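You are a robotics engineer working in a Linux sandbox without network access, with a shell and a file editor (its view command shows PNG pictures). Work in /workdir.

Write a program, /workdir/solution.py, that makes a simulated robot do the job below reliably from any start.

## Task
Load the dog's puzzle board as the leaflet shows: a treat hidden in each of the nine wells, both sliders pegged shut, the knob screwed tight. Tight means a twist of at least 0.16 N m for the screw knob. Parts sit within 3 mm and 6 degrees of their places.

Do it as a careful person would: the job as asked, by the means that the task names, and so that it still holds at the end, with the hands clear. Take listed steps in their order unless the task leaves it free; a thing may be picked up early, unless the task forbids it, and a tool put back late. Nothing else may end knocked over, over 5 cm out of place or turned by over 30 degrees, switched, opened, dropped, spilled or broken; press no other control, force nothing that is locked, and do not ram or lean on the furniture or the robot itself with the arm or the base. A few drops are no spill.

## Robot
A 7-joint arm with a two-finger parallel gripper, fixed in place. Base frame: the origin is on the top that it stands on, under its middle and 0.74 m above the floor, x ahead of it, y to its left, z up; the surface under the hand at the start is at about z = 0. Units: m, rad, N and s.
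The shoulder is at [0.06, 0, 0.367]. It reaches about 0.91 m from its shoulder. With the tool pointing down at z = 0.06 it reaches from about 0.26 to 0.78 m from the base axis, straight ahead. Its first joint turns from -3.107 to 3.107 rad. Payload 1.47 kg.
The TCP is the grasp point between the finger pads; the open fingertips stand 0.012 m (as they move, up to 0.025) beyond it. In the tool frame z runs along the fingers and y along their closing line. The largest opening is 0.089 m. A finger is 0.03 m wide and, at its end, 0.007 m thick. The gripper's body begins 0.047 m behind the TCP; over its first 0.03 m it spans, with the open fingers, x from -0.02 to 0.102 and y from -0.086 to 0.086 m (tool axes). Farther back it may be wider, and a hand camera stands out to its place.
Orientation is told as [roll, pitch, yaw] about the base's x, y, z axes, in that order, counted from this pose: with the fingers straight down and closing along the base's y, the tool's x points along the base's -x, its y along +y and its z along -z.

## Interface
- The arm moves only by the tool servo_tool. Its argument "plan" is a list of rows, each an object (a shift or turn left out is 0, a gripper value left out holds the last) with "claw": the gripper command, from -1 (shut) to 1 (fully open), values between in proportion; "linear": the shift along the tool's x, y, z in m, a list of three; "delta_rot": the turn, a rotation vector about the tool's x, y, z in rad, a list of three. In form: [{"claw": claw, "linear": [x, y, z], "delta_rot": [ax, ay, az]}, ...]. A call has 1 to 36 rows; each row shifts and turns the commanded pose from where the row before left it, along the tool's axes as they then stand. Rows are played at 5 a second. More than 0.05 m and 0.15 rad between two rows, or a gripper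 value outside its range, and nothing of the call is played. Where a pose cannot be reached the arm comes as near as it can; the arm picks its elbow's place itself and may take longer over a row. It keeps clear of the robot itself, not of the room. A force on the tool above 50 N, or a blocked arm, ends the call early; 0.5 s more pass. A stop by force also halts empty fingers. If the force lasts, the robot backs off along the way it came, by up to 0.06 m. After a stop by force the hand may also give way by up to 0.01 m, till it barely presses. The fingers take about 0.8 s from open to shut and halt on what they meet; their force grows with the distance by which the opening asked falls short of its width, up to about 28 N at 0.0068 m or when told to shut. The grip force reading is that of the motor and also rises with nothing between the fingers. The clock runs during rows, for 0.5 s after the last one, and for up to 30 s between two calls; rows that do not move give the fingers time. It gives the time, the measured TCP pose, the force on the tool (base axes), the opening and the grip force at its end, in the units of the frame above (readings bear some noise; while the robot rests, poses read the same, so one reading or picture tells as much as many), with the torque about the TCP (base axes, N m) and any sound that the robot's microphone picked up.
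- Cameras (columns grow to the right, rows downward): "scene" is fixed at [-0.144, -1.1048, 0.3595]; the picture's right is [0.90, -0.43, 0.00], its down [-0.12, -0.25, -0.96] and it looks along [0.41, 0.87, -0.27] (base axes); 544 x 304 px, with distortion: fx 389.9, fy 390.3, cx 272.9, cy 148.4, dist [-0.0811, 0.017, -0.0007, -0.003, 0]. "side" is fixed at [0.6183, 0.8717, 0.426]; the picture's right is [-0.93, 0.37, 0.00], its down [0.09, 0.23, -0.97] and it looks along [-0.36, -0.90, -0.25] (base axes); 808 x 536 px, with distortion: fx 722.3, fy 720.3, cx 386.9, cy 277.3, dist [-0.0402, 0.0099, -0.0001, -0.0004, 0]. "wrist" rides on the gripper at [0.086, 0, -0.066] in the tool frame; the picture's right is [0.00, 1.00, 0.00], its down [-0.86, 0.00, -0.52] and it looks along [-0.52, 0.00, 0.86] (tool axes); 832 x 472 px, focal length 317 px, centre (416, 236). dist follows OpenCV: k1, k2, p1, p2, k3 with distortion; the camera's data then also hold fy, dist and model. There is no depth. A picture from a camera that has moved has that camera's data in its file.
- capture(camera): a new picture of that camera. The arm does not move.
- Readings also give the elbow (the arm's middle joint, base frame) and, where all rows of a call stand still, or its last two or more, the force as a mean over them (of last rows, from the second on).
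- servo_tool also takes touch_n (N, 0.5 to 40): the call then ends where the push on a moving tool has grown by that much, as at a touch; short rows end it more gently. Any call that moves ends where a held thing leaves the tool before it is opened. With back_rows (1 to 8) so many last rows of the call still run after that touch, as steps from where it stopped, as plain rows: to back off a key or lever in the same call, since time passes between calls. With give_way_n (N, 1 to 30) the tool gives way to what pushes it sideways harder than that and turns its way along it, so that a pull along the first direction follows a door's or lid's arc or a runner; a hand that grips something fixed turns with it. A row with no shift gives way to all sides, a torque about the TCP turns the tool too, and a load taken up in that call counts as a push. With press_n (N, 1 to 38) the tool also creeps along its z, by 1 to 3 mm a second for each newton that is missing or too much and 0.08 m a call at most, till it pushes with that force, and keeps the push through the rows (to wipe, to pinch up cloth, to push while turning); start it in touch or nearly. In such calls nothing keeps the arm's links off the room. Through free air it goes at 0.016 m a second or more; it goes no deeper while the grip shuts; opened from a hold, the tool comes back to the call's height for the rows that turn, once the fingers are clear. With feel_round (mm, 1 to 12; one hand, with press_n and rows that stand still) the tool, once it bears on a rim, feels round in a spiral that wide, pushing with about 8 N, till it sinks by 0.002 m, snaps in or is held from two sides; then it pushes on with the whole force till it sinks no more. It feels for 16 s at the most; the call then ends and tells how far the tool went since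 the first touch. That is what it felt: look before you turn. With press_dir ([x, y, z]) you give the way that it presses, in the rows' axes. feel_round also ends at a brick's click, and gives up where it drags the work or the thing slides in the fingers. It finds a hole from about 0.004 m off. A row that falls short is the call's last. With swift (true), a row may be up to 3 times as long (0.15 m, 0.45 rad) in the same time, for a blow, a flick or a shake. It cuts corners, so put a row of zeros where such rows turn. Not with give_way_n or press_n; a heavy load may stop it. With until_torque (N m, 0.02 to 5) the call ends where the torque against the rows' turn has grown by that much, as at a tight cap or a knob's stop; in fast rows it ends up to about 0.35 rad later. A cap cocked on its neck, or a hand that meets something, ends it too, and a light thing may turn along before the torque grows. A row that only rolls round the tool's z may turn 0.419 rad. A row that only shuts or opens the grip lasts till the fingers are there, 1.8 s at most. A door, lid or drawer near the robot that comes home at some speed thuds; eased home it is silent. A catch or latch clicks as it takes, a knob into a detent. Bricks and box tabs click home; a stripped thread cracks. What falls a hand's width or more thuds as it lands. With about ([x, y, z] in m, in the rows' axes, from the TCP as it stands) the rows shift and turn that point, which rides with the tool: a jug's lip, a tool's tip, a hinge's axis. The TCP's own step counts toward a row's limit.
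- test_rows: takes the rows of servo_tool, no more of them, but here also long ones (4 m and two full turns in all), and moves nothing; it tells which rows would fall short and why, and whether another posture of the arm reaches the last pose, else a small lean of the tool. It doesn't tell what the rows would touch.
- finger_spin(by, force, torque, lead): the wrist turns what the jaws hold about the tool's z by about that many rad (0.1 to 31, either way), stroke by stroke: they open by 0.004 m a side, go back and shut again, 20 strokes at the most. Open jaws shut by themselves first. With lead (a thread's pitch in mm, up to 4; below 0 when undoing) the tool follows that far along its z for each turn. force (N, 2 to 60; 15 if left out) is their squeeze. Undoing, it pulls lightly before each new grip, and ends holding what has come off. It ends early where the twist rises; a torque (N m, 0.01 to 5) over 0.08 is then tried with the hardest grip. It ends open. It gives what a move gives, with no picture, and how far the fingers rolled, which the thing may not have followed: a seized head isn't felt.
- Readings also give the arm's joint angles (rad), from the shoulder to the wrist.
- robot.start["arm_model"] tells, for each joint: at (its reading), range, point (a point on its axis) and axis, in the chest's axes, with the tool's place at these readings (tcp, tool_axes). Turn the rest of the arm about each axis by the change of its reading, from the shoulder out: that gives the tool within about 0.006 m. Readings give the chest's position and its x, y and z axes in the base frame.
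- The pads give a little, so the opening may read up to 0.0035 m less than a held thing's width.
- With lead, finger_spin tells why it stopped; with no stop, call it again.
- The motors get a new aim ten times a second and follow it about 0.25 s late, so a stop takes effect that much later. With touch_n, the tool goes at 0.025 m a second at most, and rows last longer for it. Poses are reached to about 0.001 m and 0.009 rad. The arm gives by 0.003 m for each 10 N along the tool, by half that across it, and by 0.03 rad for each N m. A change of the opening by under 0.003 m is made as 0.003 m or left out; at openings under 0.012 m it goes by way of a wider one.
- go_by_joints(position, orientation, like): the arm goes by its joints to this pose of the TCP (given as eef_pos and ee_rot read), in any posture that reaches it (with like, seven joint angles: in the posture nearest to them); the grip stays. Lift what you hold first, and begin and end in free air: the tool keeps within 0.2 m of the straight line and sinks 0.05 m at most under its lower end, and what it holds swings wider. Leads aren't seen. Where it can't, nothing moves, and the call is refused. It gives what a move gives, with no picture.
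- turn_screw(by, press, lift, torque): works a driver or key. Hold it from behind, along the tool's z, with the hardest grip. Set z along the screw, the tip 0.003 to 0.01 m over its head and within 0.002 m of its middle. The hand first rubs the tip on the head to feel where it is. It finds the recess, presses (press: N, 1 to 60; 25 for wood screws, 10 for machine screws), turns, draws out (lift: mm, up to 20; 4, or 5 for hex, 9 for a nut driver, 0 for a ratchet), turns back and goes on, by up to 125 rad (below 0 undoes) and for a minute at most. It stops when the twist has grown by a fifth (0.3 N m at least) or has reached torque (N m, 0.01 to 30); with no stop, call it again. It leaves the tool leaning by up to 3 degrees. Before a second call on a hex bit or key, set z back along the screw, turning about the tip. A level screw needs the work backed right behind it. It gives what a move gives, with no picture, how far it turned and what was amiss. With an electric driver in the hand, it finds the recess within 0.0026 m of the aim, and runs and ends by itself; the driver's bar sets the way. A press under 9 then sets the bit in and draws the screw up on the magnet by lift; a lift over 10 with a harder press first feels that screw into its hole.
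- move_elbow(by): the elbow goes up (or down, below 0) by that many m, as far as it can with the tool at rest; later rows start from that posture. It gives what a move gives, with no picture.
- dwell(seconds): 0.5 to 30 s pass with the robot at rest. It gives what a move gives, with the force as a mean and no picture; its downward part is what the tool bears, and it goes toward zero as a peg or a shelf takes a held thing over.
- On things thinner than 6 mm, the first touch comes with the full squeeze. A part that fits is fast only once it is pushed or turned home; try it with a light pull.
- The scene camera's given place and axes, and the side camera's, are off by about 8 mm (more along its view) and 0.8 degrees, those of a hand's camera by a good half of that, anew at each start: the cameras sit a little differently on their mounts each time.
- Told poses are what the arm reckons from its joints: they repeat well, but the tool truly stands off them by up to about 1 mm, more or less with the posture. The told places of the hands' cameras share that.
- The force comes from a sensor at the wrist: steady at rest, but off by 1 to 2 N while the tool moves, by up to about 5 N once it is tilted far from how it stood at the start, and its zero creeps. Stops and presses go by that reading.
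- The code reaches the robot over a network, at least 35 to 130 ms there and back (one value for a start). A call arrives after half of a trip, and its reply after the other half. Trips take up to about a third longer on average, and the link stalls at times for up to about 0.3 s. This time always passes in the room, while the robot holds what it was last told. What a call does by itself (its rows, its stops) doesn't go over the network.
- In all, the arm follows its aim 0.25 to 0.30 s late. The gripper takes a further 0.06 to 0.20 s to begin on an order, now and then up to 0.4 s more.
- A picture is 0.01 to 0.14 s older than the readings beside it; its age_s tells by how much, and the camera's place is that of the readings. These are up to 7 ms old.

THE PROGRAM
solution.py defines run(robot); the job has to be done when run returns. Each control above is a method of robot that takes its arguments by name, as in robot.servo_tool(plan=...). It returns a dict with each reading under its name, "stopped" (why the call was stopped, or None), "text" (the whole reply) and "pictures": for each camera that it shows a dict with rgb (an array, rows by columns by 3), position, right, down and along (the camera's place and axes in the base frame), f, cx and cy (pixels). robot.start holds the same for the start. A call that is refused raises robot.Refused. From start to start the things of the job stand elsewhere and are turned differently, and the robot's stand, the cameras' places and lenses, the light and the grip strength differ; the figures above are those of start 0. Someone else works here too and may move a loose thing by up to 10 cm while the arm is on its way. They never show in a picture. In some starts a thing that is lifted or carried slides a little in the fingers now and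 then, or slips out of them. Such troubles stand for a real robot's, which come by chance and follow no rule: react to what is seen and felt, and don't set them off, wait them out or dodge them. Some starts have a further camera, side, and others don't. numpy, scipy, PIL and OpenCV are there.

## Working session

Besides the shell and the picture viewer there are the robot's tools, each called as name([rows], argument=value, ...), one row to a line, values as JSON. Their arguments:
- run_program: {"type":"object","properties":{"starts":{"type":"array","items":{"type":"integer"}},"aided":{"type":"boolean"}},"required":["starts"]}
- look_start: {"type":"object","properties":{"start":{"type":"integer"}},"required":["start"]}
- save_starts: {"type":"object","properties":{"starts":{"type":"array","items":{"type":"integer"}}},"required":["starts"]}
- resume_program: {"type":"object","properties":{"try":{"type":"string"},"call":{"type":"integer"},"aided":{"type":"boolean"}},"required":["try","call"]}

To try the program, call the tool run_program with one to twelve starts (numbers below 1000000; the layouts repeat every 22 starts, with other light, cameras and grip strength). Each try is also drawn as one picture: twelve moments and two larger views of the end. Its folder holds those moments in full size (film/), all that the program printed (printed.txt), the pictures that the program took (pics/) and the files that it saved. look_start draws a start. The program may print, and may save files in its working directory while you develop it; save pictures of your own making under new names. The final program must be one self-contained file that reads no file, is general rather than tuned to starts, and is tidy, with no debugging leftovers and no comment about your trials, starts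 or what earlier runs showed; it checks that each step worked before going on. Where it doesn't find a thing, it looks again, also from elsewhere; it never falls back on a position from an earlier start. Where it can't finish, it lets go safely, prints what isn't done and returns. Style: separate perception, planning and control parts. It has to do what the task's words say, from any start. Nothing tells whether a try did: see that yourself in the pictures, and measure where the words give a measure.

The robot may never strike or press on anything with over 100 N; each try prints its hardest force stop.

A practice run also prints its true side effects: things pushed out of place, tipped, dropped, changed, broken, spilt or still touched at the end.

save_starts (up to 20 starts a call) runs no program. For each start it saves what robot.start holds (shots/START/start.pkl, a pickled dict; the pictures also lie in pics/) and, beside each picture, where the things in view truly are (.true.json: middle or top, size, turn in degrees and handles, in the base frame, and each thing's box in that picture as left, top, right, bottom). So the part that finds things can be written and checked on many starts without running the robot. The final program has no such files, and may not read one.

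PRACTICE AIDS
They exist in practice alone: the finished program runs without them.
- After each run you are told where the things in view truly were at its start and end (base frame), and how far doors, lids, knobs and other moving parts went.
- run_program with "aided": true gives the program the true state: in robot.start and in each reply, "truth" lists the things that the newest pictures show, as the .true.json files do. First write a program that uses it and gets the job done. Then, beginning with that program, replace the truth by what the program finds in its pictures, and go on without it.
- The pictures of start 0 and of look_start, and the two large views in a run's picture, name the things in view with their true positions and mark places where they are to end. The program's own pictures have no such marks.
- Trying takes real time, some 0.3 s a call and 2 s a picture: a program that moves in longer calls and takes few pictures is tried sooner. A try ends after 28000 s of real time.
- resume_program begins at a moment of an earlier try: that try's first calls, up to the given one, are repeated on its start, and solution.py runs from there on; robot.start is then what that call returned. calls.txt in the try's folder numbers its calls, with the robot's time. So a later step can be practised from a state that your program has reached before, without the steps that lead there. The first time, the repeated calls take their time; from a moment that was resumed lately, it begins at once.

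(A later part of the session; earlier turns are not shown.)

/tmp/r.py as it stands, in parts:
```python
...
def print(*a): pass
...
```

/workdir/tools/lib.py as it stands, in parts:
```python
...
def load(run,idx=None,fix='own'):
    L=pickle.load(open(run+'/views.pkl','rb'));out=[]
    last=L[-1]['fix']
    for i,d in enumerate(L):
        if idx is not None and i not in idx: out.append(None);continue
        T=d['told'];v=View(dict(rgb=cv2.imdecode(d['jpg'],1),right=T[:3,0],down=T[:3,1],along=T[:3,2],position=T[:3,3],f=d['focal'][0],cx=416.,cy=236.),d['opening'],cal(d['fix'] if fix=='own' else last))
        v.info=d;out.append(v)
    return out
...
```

```bash
cd /workdir && cat src/i_job.py | head -c 29000
```

```text
# =============================================================================
# Control: moving and looking with the scene in mind
# =============================================================================

HIGH = 0.40


@dataclass(eq=False)
class Load:
    """The part in the hand, its pose in the tool's frame, the jaws' opening on it and the failures with it."""
    kind: Kind
    held: np.ndarray
    opening: float
    misses: int = 0


class Mover:
    """Gets the hand about without touching anything, and keeps the scene up to date."""

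    def __init__(self, robot):
        self.arm = Arm(robot)
        self.scene = Scene()
        self.load = self.lost = None

    def balls(self, opening=None):
        balls = [hand_balls(self.arm.opening)] + ([] if opening is None else [hand_balls(opening)])
        return np.vstack(balls + ([load_balls(self.load.kind, self.load.held)] if self.load else []))

    def travel(self, goal, opening=None):
        """Goes to a pose by a clear way. Tells whether there was one."""
        arm = self.arm
        for way in itertools.islice(routes(arm.tool, goal, self.balls(opening), self.scene.obstacles()), 0, 16, 2):
            if arm.can_follow(way):
                arrived = arm.follow(way, opening)
                self.check_load()
                if not arrived:
                    raise Setback(f"the arm stopped on its way ({arm.stopped})")
                arm.lift_elbow()
                return True
        return False

    def check_load(self):
        if self.load and self.arm.opening < self.load.opening - 0.006:
            kind, self.load = self.load.kind, None
            self.lose(kind, apply(self.arm.tool, (0, 0, 0.02)))
            raise Setback(f"the {kind.name} slipped out of the fingers")

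    def lose(self, kind, place):
        """Notes a part that lies in an unknown way about there, to be looked for before anything else."""
        self.scene.last_seen[kind] = place * (1, 1, 0)
        self.lost = kind

    def stand_off(self):
        """Goes high up, and there takes the arm's easiest posture."""
        arm = self.arm
        radius, azimuth = polar(arm.tool[:3, 3])
        for change in (0, 0.3, -0.3, 0.6, -0.6):
            goal = hand_pose(from_polar(np.clip(radius, 0.36, 0.42), azimuth + change, 0.34), azimuth + change, 0.2)
            if np.isfinite(pose_cost(goal[None], self.balls(), self.scene.obstacles(), 0.08)[0]) and self.travel(goal):
                arm.change_posture(goal)
                self.check_load()
                return

    def observe(self):
        """Takes a picture and learns from it. Gives the picture and the board as that has it."""
        view = self.arm.look()
        self.check_load()
        if not view.calibrated:
            return view, find_board(view, self.scene.board)
        hidden = np.zeros(view.shape, bool)
        if self.load:
            held = fit_held(view, self.load.kind, self.load.held)
            self.load.held = self.load.held if held is None else held
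            hidden = view.silhouette(self.load.kind.at(view.tool @ self.load.held), 6)
        board = self.scene.track_board(view, hidden)
        self.scene.notice(view, hidden)
        return view, board

    def look_at(self, target, distance, swivelled=None, lean=None):
        """Observes a place, if that can be done, with the hand about so swivelled and leaning."""
        def wish(pose):
            turning = 0.3 * abs(swivel(pose) - swivel(self.arm.tool)) if swivelled is None else 3 * abs(swivel(pose) - swivelled)
            return turning + (0 if lean is None else 6 * abs(hand_angles(pose)[1] - lean))

        opening = None if self.load else FULL_OPENING
        for pose in viewpoints(np.asarray(target, float), distance, self.balls(opening), self.scene.obstacles(), wish)[:4]:
            if self.travel(pose, opening):
                return self.observe()
        return None, None

    def search_board(self):
        """Looks down from high up, first at the start and then from farther along the table."""
        arm = self.arm
        radius, azimuth = polar(arm.tool[:3, 3])
        radius = np.clip(radius, 0.40, 0.48)
        arm.line(raised(arm.tool, max(0.0, HIGH - arm.tool[2, 3])), opening=FULL_OPENING)
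        arm.change_posture(hand_pose(from_polar(radius, azimuth, HIGH), azimuth, 0.3))
        views, left = [], [azimuth + 0.4 * k for k in (1, -1, 2, -2, 3, -3, 4, -4)]
        while True:
            views.append(arm.look())
            board = find_board(views[-1])
            if board is not None:
                return levelled(board), views
            table = find_table(views)[0]
            inward = [a for a in left if abs(a) < 2.4 and polygon_distance(from_polar(radius, a, 0)[None, :2], table) < -0.12]
            if not inward:
                raise Setback("the board isn't in sight")
            left.remove(inward[0])
            self.travel(hand_pose(from_polar(radius, inward[0], HIGH), inward[0], 0.3))

    def overview(self):
        """High views of the board and of the table beyond both its ends."""
        spots = [apply(self.scene.board, (x, 0.06, 0)) for x in (-0.27, 0.02, 0.33)]
        spots.sort(key=lambda spot: polar(spot)[1])
        if norm(spots[0] - self.arm.tool[:3, 3]) > norm(spots[-1] - self.arm.tool[:3, 3]):
            spots.reverse()
        views = []
        for radius, azimuth in map(polar, spots):
            lean = float(np.interp(radius, (0.25, 0.55), (0.2, 0.5)))
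            if self.travel(hand_pose(from_polar(np.clip(radius + 0.06, 0.40, 0.60), azimuth, HIGH), azimuth, lean)):
                views.append(self.arm.look())
        return views

    def survey(self):
        """Finds the board, the room's fixtures, the camera's calibration and the loose parts."""
        arm, scene = self.arm, self.scene
        scene.board, first = self.search_board()
        scene.map_room(first)
        seen = [(view, find_board(view, scene.board)) for view in self.overview()]
        scene.board = next((levelled(board) for _, board in seen[::-1] if board is not None), scene.board)
        scene.map_room(first + [view for view, _ in seen])
        for swivelled, distance in ((-1.7, 0.23), (0.0, 0.20), (1.7, 0.23)):
            seen.append(self.look_at(apply(scene.board, (0, 0.03, BOARD_TOP)), distance, swivelled, 0.0))
        sightings = [(view, board) for view, board in seen if board is not None]
        if len(sightings) < 4:
            raise Setback("the board wasn't seen from enough sides")
        calibration, board, errors = calibrate(sightings)
        print('calibrated', calibration.mount[:3, 3] * 1e3, calibration.gains, errors * 1e3)  #DBG
        if errors.max() > 0.0035:
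            raise Setback("the board didn't stay in one place")
        arm.calibration, scene.board = calibration, board
        for view in first:
            view.correct(calibration)
        for view in (view for view, _ in seen if view is not None):
            view.correct(calibration)
            scene.notice(view, view.fingers)
        print('loose', [len(scene.parts(k)) for k in KINDS])  #DBG

    def refind_board(self):
        """Looks for a board that isn't where it was, from higher up and from several sides."""
        for distance, swivelled in ((0.3, None), (0.38, 0.0), (0.38, 1.2), (0.38, -1.2)):
            if self.look_at(self.scene.board[:3, 3], distance, swivelled)[1] is not None:
                return
        raise Setback("the board isn't in sight")

    def search(self, kind):
        """Looks for one more part of a kind: first where one went missing, then all over the table."""
        scene = self.scene
        origin, known, tried = scene.last_seen.get(kind, scene.board[:3, 3]), list(scene.loose), []
        spots = sorted((p for p in scene.table_points(0.2, 0.0) if 0.15 < polar(p)[0] < 0.9), key=lambda p: norm(p - origin))
        for spot, swivelled in [(origin, None), (origin, 1.2), (origin, -1.2)] + [(spot, None) for spot in spots]:
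            view, board = self.look_at(spot, 0.28, swivelled)
            if view is None:
                continue
            for seat in [seat for seat in SEATS if seat.kind is kind and kind is not KNOB and seat not in scene.filled]:
                if board is not None and scene.shows_filled(view, board, seat):
                    scene.filled.append(seat)
                    return
            known = [thing for thing in scene.loose if thing in known or thing.kind is not kind]
            places = [thing.pose[:3, 3] for thing in scene.parts(kind) if thing not in known]
            places += sorted((place for _, place in scene.unexplained(view, kind, scene.loose)), key=lambda p: norm(p - origin))
            for place in places:
                if all(norm(place - other) > 0.025 for other in tried):
                    tried.append(place)
                    if self.examine(kind, place, known):
                        return
            if any(thing not in known for thing in scene.parts(kind)):
                return
        raise Setback(f"no {kind.name} is in sight")

    def examine(self, kind, place, known):
        """Looks at a place from several sides to learn how the part there lies. Tells whether one does."""
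        scene, sights, masks = self.scene, [], []
        start = np.copysign(1.4, swivel(self.arm.tool))
        for distance, swivelled in itertools.product((0.19, 0.26), (start, 0.0, -start)):
            view, _ = self.look_at(place, distance, swivelled, -0.1)
            found = [] if view is None else [p for p in scene.unexplained(view, kind, known) if norm(p[1] - place) < 0.04]
            if found:
                masks.append(min(found, key=lambda patch: norm(patch[1] - place))[0])
                sights.append((view, (scene.explained(view, known) | other_colours(view, kind)) & ~masks[-1]))
            elif view is not None and not masks and distance > 0.2:
                return False
            if len(sights) == 3:
                break
        if len(sights) < 2 or np.ptp([view.eye for view, _ in sights], axis=0).max() < 0.05:
            return False
        pose = fit_stray(kind, sights, masks, [TABLE, CarvedBoard(scene.board)])
        if pose is None:
            return False
        scene.loose = [t for t in scene.loose if t in known or gap(t.pose, pose) > 0.04]
        stands = tilt_of(pose) == 0 and pose[2, 3] < 0.002 + TRAY_FLOOR * (kind is TREAT)
        scene.loose.append(Thing(kind, pose, sights[-1][0], stray=not stands))
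        return True

    def confirm(self, seat):
        """Tells whether a seat is seen to hold its part, looking from other sides too if need be."""
        for swivelled in (None, 0.0, 1.3, -1.3):
            place = apply(self.scene.board, (seat.x, seat.y, BOARD_TOP))
            view, board = self.observe() if swivelled is None else self.look_at(place, 0.2, swivelled)
            if board is not None and self.scene.shows_filled(view, board, seat):
                return True
        return False


# =============================================================================
# Control: taking and putting
# =============================================================================

TWIST = 0.22  # N m: a margin over the 0.16 that counts as tight


class Handler(Mover):
    def take(self, grips):
        """Takes a thing by the first of these grips that the arm gets to. Tells whether there was one."""
        for grip in grips[:6]:
            if self.travel(grip.tool(HOVER), grip.width + JAW_PLAY):
                self.sight(grip.thing)
                self.close_on(grip)
                return True
        return False

    def sight(self, thing):
        """Measures the thing under the hand anew."""
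        expected, name = thing.pose, thing.kind.name
        view, _ = self.observe()
        if thing.seen_in is not view:
            for swivelled in (0.8, -0.8):
                view, _ = self.look_at(expected[:3, 3], 0.2, swivelled)
                if thing.seen_in is view or thing not in self.scene.loose:
                    break
            thing.misses += 1
            if thing in self.scene.loose and thing.seen_in is not view:
                self.scene.forget(thing)
            raise Setback(f"the {name} wasn't seen where it had been")
        print('  take', thing.pose[:3, 3], 'off', round(gap(expected, thing.pose) * 1e3, 1), round(np.degrees(norm(rotvec(inverse(expected) @ thing.pose)))), 'swivel/lean', round(swivel(view.tool), 2), round(hand_angles(view.tool)[1], 2), self.arm.reply['joint angles'])  #DBG
        if gap(expected, thing.pose) > 0.006 or norm(rotvec(inverse(expected) @ thing.pose)) > 0.2:
            raise Setback(f"the {name} lies otherwise than it seemed")

    def close_on(self, grip):
        arm, thing, kind = self.arm, grip.thing, grip.thing.kind

        def back_off(reason):
            thing.misses += 1
            arm.jaws(grip.width + JAW_PLAY)
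            arm.line(shift(*(grip.back * HOVER)) @ arm.tool, 0.02)
            raise Setback(reason)

        arm.line(grip.tool(kind.height - kind.tips + 0.008), 0.02)
        arm.line(grip.tool(), 0.005, touch_n=6)
        if (arm.tool - grip.tool())[:3, 3] @ grip.back > 0.003:
            back_off(f"the fingers met something at the {kind.name}")
        arm.jaws(0.0)
        offset = (inverse(arm.tool) @ grip.tool())[:3, 3]
        print('  gripped', arm.opening, arm.reply['grip_force'], offset * 1e3)  #DBG
        if not -0.0055 < arm.opening - grip.width < 0.002:
            back_off(f"the jaws didn't close on the {kind.name}")
        self.scene.loose.remove(thing)
        self.load = Load(kind, shift(offset[0], 0, offset[2]) @ inverse(squared(kind, grip.pose)), arm.opening)
        if thing.stray and not self.work_loose(grip):
            self.load = None
            self.scene.loose.append(Thing(kind, thing.pose, misses=thing.misses + 1, stray=True))
            back_off(f"the {kind.name} doesn't come free")
        arm.line(shift(*(grip.back * HOVER)) @ arm.tool, 0.02)
        self.check_load()

    def work_loose(self, grip):
        """Eases a gripped stray up, a slider in a channel first clear of the rails. Tells whether it came."""
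        arm, board = self.arm, self.scene.board
        x, y, z = apply(inverse(board), grip.thing.pose[:3, 3])
        for seat in SEATS:
            if seat.slide and seat.kind is grip.thing.kind and abs(x - seat.x) < 0.004 and 0.02 < z < CHANNEL_FLOOR + 0.003:
                arm.line(shift(*(board[:3, 1] * (seat.y + seat.slide - y) + 0.0006 * UP)) @ arm.tool, 0.004, touch_n=12)
        start = arm.tool
        if arm.line(shift(*(grip.back * 0.012)) @ start, 0.003, touch_n=8):
            return True
        arm.line(start, 0.003, touch_n=8)
        return False

    def let_go(self, back=UP):
        arm = self.arm
        opening, self.load = self.load.opening + 0.010, None
        arm.jaws(opening)
        arm.line(shift(*(unit(back + 0.3 * UP) * (HOVER + 0.005))) @ arm.tool, 0.02)

    def set_down(self):
        """Sets the load down on a free spot of the table, as upright as the grip allows."""
        arm, scene, load = self.arm, self.scene, self.load
        tool, points = standing_pose(load.kind, load.held), scene.bare_points(0.075)
        places = resting_places(points, tool, arm.tool, self.balls(), scene.obstacles()) if len(points) else []
        place = next((place for place in places[:6] if self.travel(raised(place, 0.03))), None)
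        if place is None:
            raise Setback(f"no way to set the {load.kind.name} down")
        self.observe()
        arm.line(raised(place, 0.012), 0.02)
        arm.line(raised(place, -0.008), 0.002, touch_n=3)
        self.check_load()
        pose = arm.tool @ load.held
        print('  set down', pose[:3, 3], round(np.degrees(tilt_of(pose))), 'lean', hand_angles(arm.tool)[1], (arm.tool - place)[2, 3] * 1e3)  #DBG
        self.let_go(-arm.tool[:3, 2])
        if tilt_of(pose) < 0.1:
            scene.loose.append(Thing(load.kind, levelled(pose)))
        else:
            self.lose(load.kind, pose[:3, 3])

    def aim_at(self, seat, load):
        """Hovers over the seat and measures the board and the load. Gives the part's pose over the seat, at z = 0."""
        scene, board = self.scene, self.scene.board
        height = shift(z=max(seat.rim, RAIL_TOP) + 0.014)
        for _ in range(5):
            yaw = best_turn(seat, board, load.held, load.opening, scene.obstacles())
            if yaw is None or not self.travel(board @ seat.entry(0) @ turn(z=yaw) @ height @ inverse(load.held)):
                raise Setback(f"no way to the place of the {seat.name}")
            view, board = self.observe()
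            if board is None:
                self.refind_board()
                board = scene.board
                continue
            print('  aim', board[:3, 3], round(np.degrees(yaw_of(board)), 2), 'swivel', round(swivel(view.tool), 2), self.arm.reply['joint angles'])  #DBG
            entry = board @ seat.entry(0) @ turn(z=yaw)
            error = inverse(entry @ height) @ view.tool @ load.held
            if norm(error[:3, 3]) < 0.007 and norm(rotvec(error)) < 0.06:
                return board, entry
        raise Setback(f"the {seat.name} won't come over its place")

    def put(self, seat):
        """Brings the load into its seat and lets go of it there."""
        arm, load = self.arm, self.load
        board, entry = self.aim_at(seat, load)
        if seat.kind is TREAT:
            grip = inverse(board @ seat.entry(0)) @ entry @ inverse(load.held)
            goal = entry @ shift(z=release_height(seat, board, grip, load.opening)) @ inverse(load.held)
            arm.settle(raised(goal, 0.006))
            arm.line(goal, 0.003, touch_n=4)
            self.check_load()
            print('  down', (arm.tool - goal)[:3, 3] * 1e3, bool(arm.stopped))  #DBG
            if arm.tool[2, 3] > goal[2, 3] + 0.003:
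                self.withdraw("the treat met the rim of its well")
        else:
            self.insert(seat, entry)
        if seat.slide:
            self.slide_shut(seat, board)
        if seat.kind is KNOB:
            self.start_thread()
        self.let_go()

    def withdraw(self, reason):
        self.arm.line(raised(self.arm.tool, 0.035), 0.004, touch_n=15)
        self.check_load()
        raise Setback(reason)

    def insert(self, seat, entry):
        """Lowers the load to the bottom of its seat, feeling for the opening where it meets the rim."""
        arm, load = self.arm, self.load
        bottom = entry @ shift(z=seat.floor + (THREAD_LENGTH if seat.kind is KNOB else 0.0)) @ inverse(load.held)
        arm.settle(entry @ shift(z=seat.rim + 0.003) @ inverse(load.held))
        for by_feel in (False, False, True, False, True):
            if by_feel:
                arm.feel(8, 0.003)
            else:
                arm.line(raised(bottom, -0.001), 0.002, touch_n=6)
            self.check_load()
            print('  down', (arm.tool - bottom)[:3, 3] * 1e3, arm.stopped and arm.stopped[:70], arm.force)  #DBG
            if arm.tool[2, 3] < bottom[2, 3] + 0.0016:
                return
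        self.withdraw(f"the {seat.name} didn't go in")

    def slide_shut(self, seat, board):
        """Runs a slider along its channel, just off the floor, to its place under the rails."""
        arm, along = self.arm, board[:3, 1]
        start = arm.tool
        for lift in (0.0006, 0.0006, 0.0, 0.001, 0.0006, 0.0):
            left = (board @ seat.home() - arm.tool @ self.load.held)[:3, 3] @ along
            print('  slide', round(left * 1e3, 1), arm.force)  #DBG
            if abs(left) < 0.0013:
                return
            begin = raised(arm.tool, start[2, 3] + lift - arm.tool[2, 3])
            arm.follow(straight(begin, shift(*(along * left)) @ begin, 0.004), touch_n=10)
            self.check_load()
        arm.line(start, 0.004)
        self.withdraw("the slider didn't run shut")

    def start_thread(self):
        """Turns the knob under a light press until a light pull shows that its thread has caught."""
        arm = self.arm
        first = arm.tool
        for _ in range(3):
            arm.roll(2.0, 0.14, press_n=4)
            self.check_load()
            seated = arm.tool
            arm.line(raised(seated, 0.004), 0.001, touch_n=4)
            print('  thread', (seated - first)[:3, 3] * 1e3, (arm.tool - seated)[:3, 3] * 1e3, arm.stopped and arm.stopped[:70])  #DBG
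            if arm.stopped and arm.tool[2, 3] < seated[2, 3] + 0.002:
                return
            arm.roll(-rotvec(inverse(first) @ arm.tool)[2], 0.14)
            arm.line(raised(first, -0.001), 0.001, touch_n=5)
        self.withdraw("the knob's thread didn't catch")

    def screw_down(self):
        """Spins the knob on the post until it bears the twist. Tells whether it does; None if it isn't there."""
        arm, width = self.arm, KNOB.widths[0]
        grip = raised(grip_pose(KNOB, 0.0) @ shift(z=-tip_reach(width)), 0.001)
        _, entry = self.aim_at(KNOB_SEAT, Load(KNOB, inverse(grip), width))
        goal = entry @ shift(z=KNOB_SEAT.floor) @ grip
        arm.jaws(width + JAW_PLAY)
        try:
            for _ in range(8):
                arm.line(raised(arm.tool, goal[2, 3] - arm.tool[2, 3]), 0.005, touch_n=6)
                arm.jaws(0.0)
                print('  on knob', arm.opening, (arm.tool - goal)[:3, 3] * 1e3)  #DBG
                if abs(arm.opening - width) > 0.004:
                    return None
                if arm.spin(12.0, TWIST):
                    arm.jaws(0.0)
                    start, idle = arm.tool, arm.reply["wrist_torque"][2]  #DBG
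                    arm.roll(0.3, 0.015, until_torque=TWIST)
                    print('  twist', rotvec(inverse(start) @ arm.tool)[2], idle, arm.reply['wrist_torque'], arm.stopped)  #DBG
                    if "torque" in (arm.stopped or ""):
                        return True
            return False
        finally:
            arm.jaws(width + JAW_PLAY)
            arm.line(raised(arm.tool, HOVER), 0.02)


# =============================================================================
# The job
# =============================================================================

ATTEMPTS = 16


class Job(Handler):
    def __init__(self, robot):
        super().__init__(robot)
        self.tight = False
        self.misplaced = None  # after the last look: the locked parts that aren't in their places

    def grips(self, kind, plan):
        """The grips that plan finds on the loose things of a kind; things and grips that have failed come later."""
        found = []
        for thing in self.scene.parts(kind):
            grips = plan(thing)
            first = thing.misses % max(len(grips), 1)
            found += (grips[first:] + grips[:first])[:4]
        return sorted(found, key=lambda g: g.cost + 2 * g.thing.misses + 3 * (g.thing.sightings < 2) - 10 * g.thing.stray)

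    def fetch(self, seat):
        """Takes a part for a seat. One that can't go there in one grip is set down on the table instead."""
        scene, kind = self.scene, seat.kind
        strays = [thing for thing in scene.parts(kind) if thing.stray]

        def direct(thing):
            usable = tilt_of(thing.pose) < 0.1 and (thing.stray or not strays)
            return grips_for(thing, seat, scene.board, scene.obstacles(thing)) if usable else []

        def by_table(thing):
            return regrips_for(thing, scene.obstacles(thing, carved=True)) if thing.stray or not strays else []

        if not self.take(self.grips(kind, direct)):
            if not self.take(self.grips(kind, by_table)):
                self.stand_off()
                raise Setback(f"no way to a {kind.name}")
            self.set_down()

    def fill(self, seat):
        """One attempt to fill a seat, or a step toward that."""
        scene = self.scene
        if self.load and (self.load.misses > 1 or self.load.kind is not seat.kind):
            self.set_down()
        if self.lost or not (self.load or scene.parts(seat.kind)):
            kind, self.lost = self.lost or seat.kind, None
            return self.search(kind)
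        if not self.load:
            self.fetch(seat)
        if not self.load:
            return
        self.load.misses += 1
        self.put(seat)
        scene.filled.append(seat)
        if seat is not KNOB_SEAT:
            self.check(seat)

    def tighten(self):
        tight = self.screw_down()
        if tight is None:
            self.strike_off(KNOB_SEAT)
        if not tight:
            raise Setback("the knob didn't get tight")
        self.check(KNOB_SEAT)
        self.tight = True

    def check(self, seat):
        if not self.confirm(seat):
            self.strike_off(seat)
            raise Setback(f"the {seat.name} isn't in its place")

    def strike_off(self, seat):
        self.scene.filled.remove(seat)
        self.lose(seat.kind, apply(self.scene.board, (seat.x, seat.y, 0)))

    def inspect(self):
        """Looks the loaded board over. A cover or a peg that isn't in its place is struck off, to be put in anew."""
        scene = self.scene
        doubtful = [seat for seat in scene.filled if seat.kind is not TREAT]
        for swivelled in (0.0, 1.5):
            if doubtful:
                view, board = self.look_at(scene.board[:3, 3] + BOARD_TOP * UP, 0.24, swivelled)
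                doubtful = [seat for seat in doubtful if board is None or not scene.shows_filled(view, board, seat)]
        for seat in doubtful:
            if seat.kind in (CUP, BLOCK, PEG):
                self.check(seat)
        self.misplaced = [seat for seat in doubtful if seat.kind not in (CUP, BLOCK, PEG) and not self.confirm(seat)]

    def next_step(self):
        """The next step in the leaflet's order, as a method and its arguments."""
        if self.arm.calibration is None:
            return (self.survey,)
        for seat in SEATS:
            if seat not in self.scene.filled:
                return self.fill, seat
            if seat is KNOB_SEAT and not self.tight:
                return (self.tighten,)
        return (self.inspect,)

    def attempt(self, action, *arguments):
        try:
            action(*arguments)
        except (Setback, self.arm.robot.Refused) as setback:
            print(f"Setback: {setback}.")

    def work(self):
        attempts = Counter()
        while self.misplaced is None:
            step = self.next_step()
            attempts[step] += 1
            if attempts[step] > ATTEMPTS:
                return
            print(step[0].__name__, *[(s.name, s.x) for s in step[1:]])  #DBG
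            self.attempt(*step)

    def clear_off(self):
        """Lets go of what is held and takes the hand away."""
        for _ in range(3):
            if self.load:
                self.attempt(self.set_down)
        self.attempt(self.stand_off)

    def undone(self):
        names = [seat.name for seat in SEATS if seat not in self.scene.filled or seat in (self.misplaced or ())]
        return names + ["tightening the knob"] * (not self.tight) + ["the last look"] * (self.misplaced is None)


def run(robot):
    job = Job(robot)
    job.work()
    job.clear_off()
    print(f"Not done: {', '.join(job.undone())}." if job.undone() else "Done: the board is loaded.")
```

```bash
cd /workdir && cat src/i_job.py | tail -c +29001; cat src/b_models.py src/f_scene.py
```

```text
# =============================================================================
# Models: the robot's hand, the board and the parts
# =============================================================================

WORK_AREA = ((-0.35, 1.0), (-0.95, 0.95))
CAMERA_MOUNT = shift(0.0863, 0, -0.0665) @ turn(y=-0.5433) @ turn(z=np.pi / 2)
FULL_OPENING = 0.0889


def tip_reach(opening):
    """How far the fingertips stand beyond the TCP: the fingers swing on 55 mm links."""
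    return float(np.sqrt(0.055 ** 2 - (0.0355 - (FULL_OPENING - opening) / 2) ** 2) - 0.030)


def finger_hulls(opening):
    """The fingers as the camera sees them, as convex bodies in the tool frame."""
    inner, tip, hulls = opening / 2, tip_reach(opening), []
    for s in (-1, 1):
        def slab(half_x, near, far, front, back):
            return cuboid((-half_x, half_x), (s * (inner + near), s * (inner + far)), (tip - front, tip - back))

        hulls += [slab(0.015, 0, 0.007, 0.0005, 0.045), slab(0.015, 0.005, 0.0105, 0.014, 0.055),
                  np.vstack([slab(0.02, 0.004, 0.018, 0.034, 0.065),
                             cuboid((-0.015, 0.015), (s * 0.02, s * (inner + 0.046)), (tip - 0.075,))])]
    return hulls


BOARD_HALF = (0.160, 0.105)
BOARD_TOP = 0.037
WOOD_COLOUR = np.array([1.22, 1.0, 0.735])
MIDDLE_WELLS = ((-0.036, -0.004), (0.036, -0.004))
CUP_SEATS = ((-0.064, 0.066), (0.0, 0.066), (0.064, 0.066))
POCKETS = ((-0.045, -0.068), (0.045, -0.068))
CHANNELS = (-0.126, 0.126)
CHANNEL_ENDS = (-0.0569, 0.0529)
CHANNEL_FLOOR, POCKET_FLOOR, CUP_FLOOR = 0.027, 0.029, 0.026
RAIL_TOP = 0.0398
POST = (0.0, -0.004)
POST_TOP = 0.062
THREAD_LENGTH, THREAD_PITCH = 0.0075, 0.00125
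WELL_RADIUS = 0.0143

LEAFLET_HALF_WIDTH, LEAFLET_LENGTH, LEAFLET_LEAN = 0.210, 0.302, 0.52


@dataclass
class Prism:
    """An obstacle: a box along its pose's z axis, its upright edges rounded by corner."""
    pose: np.ndarray
    half_x: float
    half_y: float
    bottom: float
    top: float
    corner: float = 0.0

    def distance(self, points):
        local = (points - self.pose[:3, 3]) @ self.pose[:3, :3]
        dx = np.abs(local[..., 0]) - self.half_x + self.corner
        dy = np.abs(local[..., 1]) - self.half_y + self.corner
        side = np.hypot(np.maximum(dx, 0), np.maximum(dy, 0)) + np.minimum(np.maximum(dx, dy), 0) - self.corner
        dz = np.maximum(self.bottom - local[..., 2], local[..., 2] - self.top)
        return np.hypot(np.maximum(side, 0), np.maximum(dz, 0)) + np.minimum(np.maximum(side, dz), 0)

    def at(self, pose):
        return Prism(pose @ self.pose, self.half_x, self.half_y, self.bottom, self.top, self.corner)

    def corners(self):
        if self.corner:
            return apply(self.pose, lathe((self.half_x, self.bottom), (self.half_x, self.top)))
        return apply(self.pose, cuboid((-self.half_x, self.half_x), (-self.half_y, self.half_y), (self.bottom, self.top)))


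def cylinder(radius, bottom, top, x=0.0, y=0.0):
    return Prism(shift(x, y), radius, radius, bottom, top, radius)


SHOULDER = np.array([0.06, 0.0, 0.367])
TABLE = Prism(np.eye(4), 3.0, 3.0, -1.0, 0.0)
ROBOT_PLATE = Prism(shift(-0.02, 0.045), 0.155, 0.176, 0.066, 0.099)
ROBOT_FOOT = cylinder(0.12, 0.0, 0.07)
ROBOT_COLUMN = cylinder(0.065, 0.10, 0.30, *SHOULDER[:2])
BOARD_SLAB = Prism(np.eye(4), *BOARD_HALF, 0.0, BOARD_TOP)
RAILS = [Prism(shift(x + side * 0.022, 0.032), 0.006, 0.026, BOARD_TOP, RAIL_TOP) for x in CHANNELS for side in (-1, 1)]
BOARD_BODY = [BOARD_SLAB, cylinder(0.004, BOARD_TOP, POST_TOP, *POST)] + RAILS
LEAFLET_BODY = Prism(turn(x=-LEAFLET_LEAN) @ shift(y=0.04), LEAFLET_HALF_WIDTH + 0.008, 0.046, -0.01, LEAFLET_LENGTH + 0.008)


@dataclass(eq=False)
class Kind:
    """A sort of part. Its frame has the origin under its middle as it stands upright."""
    name: str
    hulls: list
    bodies: list
    period: float  # the turn about z after which it looks the same; 0 for a round part
    widths: tuple  # what the jaws close on: one value if that is round, else along y and along x
    tips: float  # the height of the fingertips in a grip
    lowest_tip: float  # no corner of a leaning finger may go lower
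    pinches: tuple  # where else it may be held, as (along the jaws' width, height)
    steady: float  # the tilt from which it surely drops back upright
    bore: float = 0.0

    @property
    def corners(self):
        return np.vstack(self.hulls)

    @property
    def height(self):
        return self.corners[:, 2].max()

    def at(self, pose):
        return [apply(pose, hull) for hull in self.hulls]


def upright_box(half_x, half_y, height):
    return Prism(np.eye(4), half_x, half_y, 0.0, height)


TREAT = Kind("treat", [bevelled_box(0.008, 0.008, 0.016, 0.0017)], [upright_box(0.008, 0.008, 0.016)],
             np.pi / 2, (0.016, 0.016), 0.0085, 0.002, ((0, 0.009), (0, 0.012), (0, 0.0135)), 0.3)
SLIDER = Kind("slider", [bevelled_box(0.0205, 0.0205, 0.0085, 0.0009), lathe((0.008, 0.0085), (0.008, 0.030), (0.007, 0.031))],
              [upright_box(0.0205, 0.0205, 0.0085), cylinder(0.008, 0.0, 0.031)], np.pi / 2, (0.016,), 0.016, 0.0155,
              ((0, 0.021), (0, 0.026)), 0.7)
PEG = Kind("peg", [lathe((0.0068, 0.0), (0.0079, 0.0011), (0.0079, 0.049), (0.007, 0.050))],
           [cylinder(0.0079, 0.0, 0.050)], 0.0, (0.0158,), 0.036, 0.035, ((0, 0.025), (0, 0.034), (0, 0.043)), 0.03)
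BAR = Kind("bar", [bevelled_box(0.055, 0.018, 0.012, 0.0012)], [upright_box(0.055, 0.018, 0.012)],
           np.pi, (0.036, None), 0.004, 0.0025, tuple((x, 0.007) for x in (0, -0.03, 0.03, -0.047, 0.047)), 0.5, 0.0047)
KNOB = Kind("knob", [lathe((0.0147, 0.0055), (0.0147, 0.0153)), lathe((0.008, 0.0), (0.008, 0.0055))],
            [cylinder(0.0147, 0.0, 0.0153)], 0.0, (0.0294,), 0.0055, 0.003, ((0, 0.0105),), 0.25)
BLOCK = Kind("block", [bevelled_box(0.0305, 0.0175, 0.026, 0.0012)], [upright_box(0.0305, 0.0175, 0.026)],
             np.pi, (0.035, 0.061), 0.012, 0.0105, ((0, 0.006), (0, 0.013), (0, 0.020)), 0.5)
CUP = Kind("cup", [lathe((0.020, 0.0), (0.0219, 0.0019), (0.0219, 0.024), (0.019, 0.028)),
                   lathe((0.008, 0.028), (0.008, 0.048))],
           [cylinder(0.0219, 0.0, 0.028), cylinder(0.008, 0.0, 0.048)], 0.0, (0.016,), 0.032, 0.030,
           ((0, 0.039), (0, 0.044)), 0.55)
KINDS = (CUP, BLOCK, BAR, SLIDER, PEG, KNOB, TREAT)
TRAY_FLOOR = 0.004


@dataclass(eq=False)
class Thing:
    """A loose part, with the view that last showed it and the number of failed attempts to take it."""
    kind: Kind
    pose: np.ndarray
    seen_in: object = None
    misses: int = 0
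    stray: bool = False  # it doesn't simply stand on the table, so one view can't place it
    sightings: int = 1


@dataclass(eq=False)
class Seat:
    """A part's place, in the board's frame. It goes in at the height rim and comes to rest at floor."""
    name: str
    kind: Kind
    x: float
    y: float
    rim: float
    floor: float
    keyed: bool = False  # the part has to be turned as the board is
    slide: float = 0.0  # how far along y from its place the part goes in

    def home(self):
        return shift(self.x, self.y, self.floor)

    def entry(self, z):
        return shift(self.x, self.y + self.slide, z)

    def turns(self):
        """The indices into HEADINGS by which the part may be turned in its place."""
        return range(0, len(HEADINGS), int(round(self.kind.period / HEADINGS[1])) if self.keyed else 1)


SEATS = (
    [Seat("treat under a slider", TREAT, x, 0.030, CHANNEL_FLOOR, 0.008) for x in CHANNELS]
    + [Seat("treat under the bar", TREAT, x, y, BOARD_TOP, 0.018) for x, y in MIDDLE_WELLS]
    + [Seat("treat under a block", TREAT, x, y, POCKET_FLOOR, 0.010) for x, y in POCKETS]
    + [Seat("treat under a cup", TREAT, x, y, CUP_FLOOR, 0.021) for x, y in CUP_SEATS]
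    + [Seat("slider", SLIDER, x, 0.0305, BOARD_TOP, CHANNEL_FLOOR, True, -0.056) for x in CHANNELS]
    + [Seat("peg", PEG, x, -0.003, CHANNEL_FLOOR, 0.011) for x in CHANNELS]
    + [Seat("bar", BAR, *POST, POST_TOP, BOARD_TOP, True), Seat("knob", KNOB, *POST, POST_TOP, 0.049)]
    + [Seat("block", BLOCK, x, y, BOARD_TOP, POCKET_FLOOR, True) for x, y in POCKETS]
    + [Seat("cup", CUP, x, y, BOARD_TOP, CUP_FLOOR) for x, y in CUP_SEATS])
KNOB_SEAT = next(seat for seat in SEATS if seat.kind is KNOB)

RECESSES = ([cylinder(WELL_RADIUS, seat.floor, 1, seat.x, seat.y) for seat in SEATS if seat.kind is TREAT]
            + [cylinder(0.0223, CUP_FLOOR, 1, x, y) for x, y in CUP_SEATS]
            + [Prism(shift(x, y), 0.0309, 0.0179, POCKET_FLOOR, 1) for x, y in POCKETS]
            + [Prism(shift(x, np.mean(CHANNEL_ENDS)), 0.0209, np.ptp(CHANNEL_ENDS) / 2, CHANNEL_FLOOR, 1) for x in CHANNELS])


@dataclass
class CarvedBoard:
    """The board's slab as an obstacle, with its recesses left free."""
    pose: np.ndarray
    top: float = BOARD_TOP

    def distance(self, points):
        local = apply(inverse(self.pose), points)
        return np.max([BOARD_SLAB.distance(local)] + [-recess.distance(local) for recess in RECESSES], axis=0)


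# =============================================================================
# Perception: what is known about the table
# =============================================================================

class Scene:
    def __init__(self):
        self.board = self.leaflet = self.wall = self.table = None
        self.loose = []
        self.filled = []
        self.last_seen = {}  # for each kind, where one of them went missing
        self.overviews = []

    def parts(self, kind):
        return [thing for thing in self.loose if thing.kind is kind]

    def forget(self, thing):
        self.loose.remove(thing)
        self.last_seen[thing.kind] = thing.pose[:3, 3]

    def obstacles(self, but=None, carved=False):
        found = [TABLE, ROBOT_PLATE, ROBOT_FOOT, ROBOT_COLUMN]
        if self.board is not None:
            found += [CarvedBoard(self.board) if carved and body is BOARD_SLAB else body.at(self.board) for body in BOARD_BODY]
        found += [] if self.leaflet is None else [LEAFLET_BODY.at(self.leaflet)]
        found += [] if self.wall is None else [self.wall]
        found += [body.at(self.board @ seat.home()) for seat in self.filled for body in seat.kind.bodies]
        return found + [body.at(t.pose) for t in self.loose if t is not but for body in t.kind.bodies]

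    def map_room(self, views):
        self.overviews = views
        self.leaflet = find_leaflet(views, self.board)
        self.table, border = find_table(views)
        self.wall = find_wall(self.table, border, self.board)

    def table_points(self, spacing, inset):
        """A grid of points on the table, so far inside its edges."""
        grid = cuboid(np.arange(*WORK_AREA[0], spacing), np.arange(*WORK_AREA[1], spacing), (0.0,))
        return grid[polygon_distance(grid[:, :2], self.table) < -inset]

    def bare_points(self, room):
        """Points of the table with that much bare top round them."""
        points = self.table_points(0.03, room)
        discs = points[:, None] + np.vstack([ring(room, 0, 16), ring(room / 2, 0, 8)])
        bare = np.zeros(discs.shape[:2], bool)
        for view in self.overviews:
            pixels = view.project(discs)
            bare |= view.inside(pixels) & view.lookup(is_table(view), pixels)
        low = [o for o in self.obstacles() if o is not TABLE]
        return points[bare.all(1) & (np.min([o.distance(points + (0, 0, 0.01)) for o in low], axis=0) > room)]

    def fixtures(self, view):
        """The pixels that the robot and the leaflet cover."""
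        hulls = [body.corners() for body in (ROBOT_PLATE, ROBOT_FOOT, ROBOT_COLUMN)]
        if self.leaflet is not None:
            hulls.append(LEAFLET_BODY.at(self.leaflet).corners())
        return view.fingers | view.silhouette(hulls, 2)

    def covers(self, view, board, but=None):
        """The pixels that the parts on the board cover."""
        seats = [seat for seat in self.filled if seat.kind is not TREAT and seat is not but]
        return view.silhouette([hull for seat in seats for hull in seat.kind.at(board @ seat.home())], 4)

    def track_board(self, view, hidden):
        """The board as this view has it, or None; a shift of the board is taken over."""
        hidden = hidden | self.fixtures(view)
        if board_edges(view, self.board, 2, hidden).sought < 90 and is_wood(view).mean() < 0.08:
            return None
        board = find_board(view, self.board, lambda pose: hidden | self.covers(view, pose))
        if board is not None:
            self.board = levelled(board)
        return board

    def shows_filled(self, view, board, seat):
        if seat.kind is TREAT:
            return holds_treat(view, board, seat, view.fingers)
        above = [s for s in self.filled if s.floor + s.kind.height > seat.floor + 0.013 and s.kind is not seat.kind]
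        hulls = [hull for s in above for hull in s.kind.at(board @ s.home())]
        hulls += [rail.at(board).corners() for rail in RAILS if seat.kind is SLIDER]
        return holds_part(view, board, seat, view.fingers | view.silhouette(hulls, 2) & ~colour_of(view, seat.kind))

    def floor_finder(self, view):
        """A function that tells the height of what is under a part at a pixel: the board, the tray or the table."""
        table = is_table(view)

        def floor_at(pixel, kind):
            if BOARD_SLAB.at(self.board).distance(view.on_plane(pixel, BOARD_TOP + 0.005)) < 0.006:
                return BOARD_TOP
            around = view.project(view.on_plane(pixel, 0.01) + ring(0.022, 0.0))
            return TRAY_FLOOR if kind is TREAT and view.lookup(table, around).mean() < 0.5 else 0.0

        return floor_at

    def explained(self, view, things):
        """The pixels that the fixtures, the parts in their seats and these things account for."""
        hulls = [hull for thing in things for hull in thing.kind.at(thing.pose)]
        hulls += [apply(self.board @ seat.home(), lathe((WELL_RADIUS, 0), (WELL_RADIUS, TREAT.height)))
                  for seat in self.filled if seat.kind is TREAT]
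        return self.fixtures(view) | self.covers(view, self.board) | view.silhouette(hulls, 3)

    def unexplained(self, view, kind, known):
        """The patches of a kind's colour over the table that none of the known things accounts for."""
        return [(mask, place) for mask, place in patches(view, kind, self.explained(view, known), self.floor_finder(view))
                if polygon_distance(place[None, :2], self.table) < 0.02]

    def notice(self, view, hidden):
        """Brings the things that stand on the table up to date: adds, moves and forgets them."""
        hidden = hidden | self.fixtures(view)
        for thing in [thing for thing in self.loose if thing.stray]:
            shown, coloured = coverage(view, thing.kind, thing.pose, hidden)
            if shown > 0.7 and coloured < 0.2:
                self.forget(thing)
            elif shown > 0.3 and coloured > 0.55:
                thing.seen_in = view
            hidden = hidden | view.silhouette(thing.kind.at(thing.pose), 4)
        hidden = hidden | self.covers(view, self.board) | view.silhouette([BOARD_SLAB.at(self.board).corners()], 1)
        floor_at = self.floor_finder(view)
        for kind in KINDS:
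            found = [pose for pose in find_parts(view, kind, hidden, floor_at) if self.plausible(view, kind, pose)]
            poses = list(found)
            for thing in [thing for thing in self.parts(kind) if not thing.stray]:
                shown, coloured = coverage(view, kind, thing.pose, hidden)
                distances = [gap(pose, thing.pose) for pose in poses]
                if min(distances, default=1) < 0.016:
                    pose = poses.pop(int(np.argmin(distances)))
                    change = wrap(yaw_of(pose) - yaw_of(thing.pose), kind.period) if kind.period else 0.0
                    thing.pose, thing.seen_in = flat_pose(*pose[:3, 3], yaw_of(thing.pose) + change), view
                    thing.sightings += 1
                elif shown > 0.7 and coloured < 0.3 or any(gap(pose, thing.pose) < 0.016 for pose in found):
                    self.forget(thing)
            least_shown = 0.95 if kind is KNOB else 0.0
            self.loose += [Thing(kind, pose, view) for pose in poses if coverage(view, kind, pose, hidden)[0] > least_shown]
            hidden = hidden | view.silhouette([hull for t in self.parts(kind) for hull in kind.at(t.pose)], 2)

    def plausible(self, view, kind, pose):
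        """Whether a find is near enough and on the table; the knob, dark as any shadow, needs table round it."""
        if polygon_distance(pose[None, :2, 3], self.table) > 0.02 or norm(pose[:3, 3] - view.eye) > 0.7:
            return False
        if kind is KNOB:
            around = view.project(apply(pose, ring(0.03, 0.0)))
            return (view.lookup(is_table(view) & ~view.fingers, around) & view.inside(around)).mean() > 0.4
        return pose[2, 3] < BOARD_TOP and (kind is not BLOCK or bone_shown(view, pose) > -0.7)
```

```bash
cd /workdir && ls runs | tail -30; cat tools/tr.sh; for r in runs/018_*; do echo $r; cat $r/log.txt | cut -c1-220 | head -60; done; python3 - <<'E'
import pickle
s=pickle.load(open('/workdir/shots/0/start.pkl','rb'))
print(s['arm_model'], s['chest position'], s['chest axes'])
E
```

```text
004_start20
005_start1
006_start20
007_start7
007_start8
008_start12
008_start17
008_start20
008_start21
008_start3
008_start5
008_start7
008_start9
009_start5
010_start12
010_start5
011_start12
012_start12
013_start12
014_start5
015_start12
016_start2
016_start4
017_start10
017_start11
017_start13
017_start15
017_start4
017_start6
018_start6
#!/bin/bash
# tr.sh run from to [width]
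awk -v a=$2 -v b=$3 '{n=$1; if ($1=="###") n=substr($2,2); if (n+0>=a && n+0<=b) print}' /workdir/runs/$1/trace.txt | sed -e 's/ | grip_force: [0-9.]*//; s/eef_pos/p/; s/contact_force/F/; s/wrist_torque/T/; s/joint angles/J/; s/; the commanded.*//; s/servo_tool //; s/ | mean force: [^|]*|/ |/; s/clock: [0-9.]* | //; s/ | stops so far[^|]*//; s/ee_rot/r/; s/opening/o/; s/, /,/g; s/the force on the tool changed by as much as was asked/touch/' | cut -c1-${4:-330}
runs/018_start6
[1 p-1] pose 0.42 0.34
[2 p-1] like [ 0.6  -0.17  0.    2.19  0.    1.12  0.  ] got [ 0.62 -0.17 -0.02  2.19 -0.    1.13  0.  ] dt 3.5 err [-0.3 -0.  -0.3] None
[3 p-1] like [ 0.92 -0.18 -0.3   2.19 -0.06  1.13  0.05] got [ 0.88 -0.18 -0.26  2.19 -0.05  1.13  0.04] dt 1.1 err [-0.4  0.2  0. ] None
[4 p-1] like [ 1.46 -0.25 -0.8   2.18 -0.2   1.14  0.16] got [ 1.39 -0.23 -0.73  2.18 -0.17  1.14  0.14] dt 1.4 err [0.1 0.3 0.2] None
[5 p-1] like [ 0.28 -0.18  0.3   2.19  0.06  1.13 -0.05] got [ 0.29 -0.18  0.29  2.19  0.06  1.12 -0.05] dt 2.0 err [-0.   0.2  0.2] None
[6 p-1] like [ 0.6  -0.17  0.    2.19  0.    1.12  0.  ] got [ 0.58 -0.18  0.02  2.19  0.    1.12 -0.  ] dt 1.1 err [-0.1  0.4  0.1] None
[7 p-1] like [ 0.6  -0.17  0.    2.19  0.    1.12  0.  ] got [ 0.58 -0.18  0.02  2.19  0.    1.12 -0.  ] dt 0.8 err [-0.1  0.5  0.2] None
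[8 p-1] elbow -0.005 [ 0.58 -0.18  0.02  2.19  0.    1.12 -0.  ] [0.0598, 0.001, 0.665]
[9 p-1] elbow -0.01 [ 1.48 -0.26 -0.81  2.19 -0.21  1.14  0.17] [0.094, -0.0439, 0.659]
[10 p-1] elbow 0.2 [ 0.89 -0.18 -0.27  2.19 -0.05  1.12  0.04] [0.069, -0.0111, 0.6641]
[10 p-1] pose 0.25 0.2
[11 p-1] like [ 0.6  -0.59  0.    2.97  0.    0.77  0.  ] got [ 0.61 -0.59 -0.01  2.97 -0.    0.77  0.  ] dt 1.8 err [-0.5 -0.1  0. ] None
[12 p-1] like [ 0.85 -0.61 -0.3   2.96 -0.24  0.78  0.18] got [ 0.87 -0.61 -0.33  2.96 -0.26  0.79  0.19] dt 1.2 err [-0.   0.2  0.3] None
[13 p-1] like [ 1.29 -0.77 -0.8   2.93 -0.67  0.93  0.5 ] got [ 1.31 -0.78 -0.83  2.92 -0.69  0.94  0.51] dt 1.3 err [ 0.6 -0.3 -0.2] None
[14 p-1] like [ 0.35 -0.61  0.3   2.96  0.24  0.78 -0.18] got [ 0.35 -0.61  0.29  2.96  0.24  0.78 -0.18] dt 2.1 err [ 0.4 -0.5 -0.7] None
[15 p-1] like [ 0.6  -0.59  0.    2.97  0.    0.77  0.  ] got [ 0.61 -0.59 -0.01  2.97 -0.01  0.76  0.  ] dt 1.1 err [ 0.1 -0.2 -0.4] None
[16 p-1] like [ 0.6  -0.59  0.    2.97  0.    0.77  0.  ] got [ 0.6  -0.59 -0.    2.97 -0.    0.76  0.  ] dt 1.0 err [ 0.3 -0.1 -0.2] None
[17 p-1] elbow -0.005 [ 0.6  -0.59 -0.    2.97 -0.    0.76  0.  ] [-0.039, -0.068, 0.6389]
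[18 p-1] elbow -0.01 [ 0.91 -0.62 -0.37  2.96 -0.3   0.79  0.22] [-0.005, -0.1152, 0.6341]
[19 p-1] elbow 0.2 [ 0.69 -0.6  -0.11  2.97 -0.09  0.76  0.06] [-0.0299, -0.081, 0.639]
[19 p-1] pose 0.25 0.13
[20 p-1] like [ 0.6  -0.27  0.    3.02 -0.    0.39  0.  ] got [ 0.6  -0.28  0.    3.02  0.    0.4  -0.  ] dt 1.2 err [-0.1  0.5  0.8] None
[21 p-1] like [ 0.83 -0.28 -0.3   3.02 -0.21  0.4   0.14] got [ 0.81 -0.28 -0.26  3.02 -0.18  0.4   0.12] dt 1.2 err [0.1 0.5 0.5] None
[22 p-1] like [ 1.22 -0.35 -0.8   3.   -0.58  0.46  0.39] got [ 1.27 -0.36 -0.86  2.99 -0.63  0.47  0.42] dt 1.4 err [ 0.3 -0.4  0. ] None
[23 p-1] like [ 0.37 -0.28  0.3   3.02  0.21  0.4  -0.14] got [ 0.38 -0.28  0.29  3.02  0.21  0.4  -0.13] dt 2.1 err [ 0.2  0.  -0.1] None
[24 p-1] like [ 0.6  -0.27  0.    3.02 -0.    0.39  0.  ] got [ 0.56 -0.28  0.05  3.02  0.03  0.39 -0.02] dt 1.1 err [ 0.2  0.  -0.1] None
[25 p-1] like [ 0.6  -0.27  0.    3.02 -0.    0.39  0.  ] got [ 0.56 -0.28  0.05  3.02  0.03  0.39 -0.02] dt 0.8 err [0.3 0.1 0. ] None
[26 p-1] elbow -0.005 [ 0.56 -0.28  0.05  3.02  0.03  0.39 -0.02] [0.034, -0.013, 0.663]
[27 p-1] elbow -0.01 [ 0.07 -0.32  0.69  3.    0.5   0.44 -0.33] [0.0029, 0.03, 0.658]
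[28 p-1] elbow 0.2 [ 0.35 -0.29  0.33  3.02  0.23  0.4  -0.15] [0.0221, 0.0041, 0.6621]
[28 p-1] pose 0.42 0.13
[29 p-1] like [0.6  0.22 0.   2.43 0.   0.49 0.  ] got [ 0.57  0.22  0.02  2.43 -0.    0.49  0.  ] dt 1.4 err [0.8 0.1 0.1] None
[30 p-1] like [ 0.91  0.23 -0.3   2.43  0.14  0.5  -0.1 ] got [ 0.91  0.22 -0.3   2.43  0.14  0.5  -0.11] dt 1.2 err [ 0.3 -0.2  0.6] None
[31 p-1] like [ 1.44  0.32 -0.8   2.42  0.45  0.54 -0.33] got [ 1.39  0.3  -0.75  2.42  0.42  0.54 -0.3 ] dt 1.3 err [-0.4  0.3  0.1] None
[32 p-1] like [ 0.29  0.23  0.3   2.43 -0.14  0.5   0.1 ] got [ 0.3   0.22  0.29  2.44 -0.13  0.49  0.1 ] dt 2.0 err [-0.4 -0.1 -0.3] None
[33 p-1] like [0.6  0.22 0.   2.43 0.   0.49 0.  ] got [ 0.58  0.21  0.02  2.44 -0.    0.49  0.  ] dt 1.2 err [-0.1 -0.3  0.1] None
[34 p-1] like [0.6  0.22 0.   2.43 0.   0.49 0.  ] got [ 0.58  0.22  0.02  2.44 -0.    0.49  0.01] dt 0.8 err [-0.3  0.2  0. ] None
[35 p-1] elbow -0.005 [ 0.58  0.22  0.02  2.44 -0.    0.49  0.01] [0.1541, 0.063, 0.642]
[36 p-1] elbow -0.01 [-0.12  0.28  0.69  2.42 -0.36  0.52  0.27] [0.184, 0.0179, 0.637]
[37 p-1] elbow 0.2 [ 0.37  0.22  0.22  2.44 -0.1   0.49  0.07] [0.1621, 0.052, 0.642]
{'at': [-1.61373, -0.22218, 0.07505, 2.43805, 0.02007, 0.92468, 1.58912], 'range': [[-3.05433, 3.05433], [-2.02458, 2.05949], [-3.05433, 3.05433], [-0.05236, 3.15905], [-3.05433, 3.05433], [-1.65806, 3.10669], [-3.05433, 3.05433]], 'point': [[0.06, 0.0, 0.0], [0.06, 0.0, 0.0], [0.0628, 0.0645, 0.2858], [0.0645, 0.0133, 0.2974], [0.0718, -0.3068, 0.1532], [0.0718, -0.3068, 0.1532], [0.0732, -0.3829, 0.0563]], 'axis': [[0.0, 0.0, 1.0], [0.9991, -0.0429, 0.0], [0.0095, 0.2202, 0.9754], [0.9994, 0.0302, -0.0165], [0.0142, -0.7987, -0.6015], [0.9998, 0.0181, -0.0005], [-0.0004, -0.0007, -1.0]], 'slides': [False, False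, False, False, False, False, False], 'tcp': [0.0731, -0.383, -0.0935], 'tool_axes': [[-1.0, 0.0001, 0.0004], [0.0001, 1.0, -0.0007], [-0.0004, -0.0007, -1.0]]} [-0.0, 0.0001, 0.3672] [[1.0, 0.0, 0.0], [0.0, 1.0, 0.0], [0.0, 0.0, 1.0]]
```

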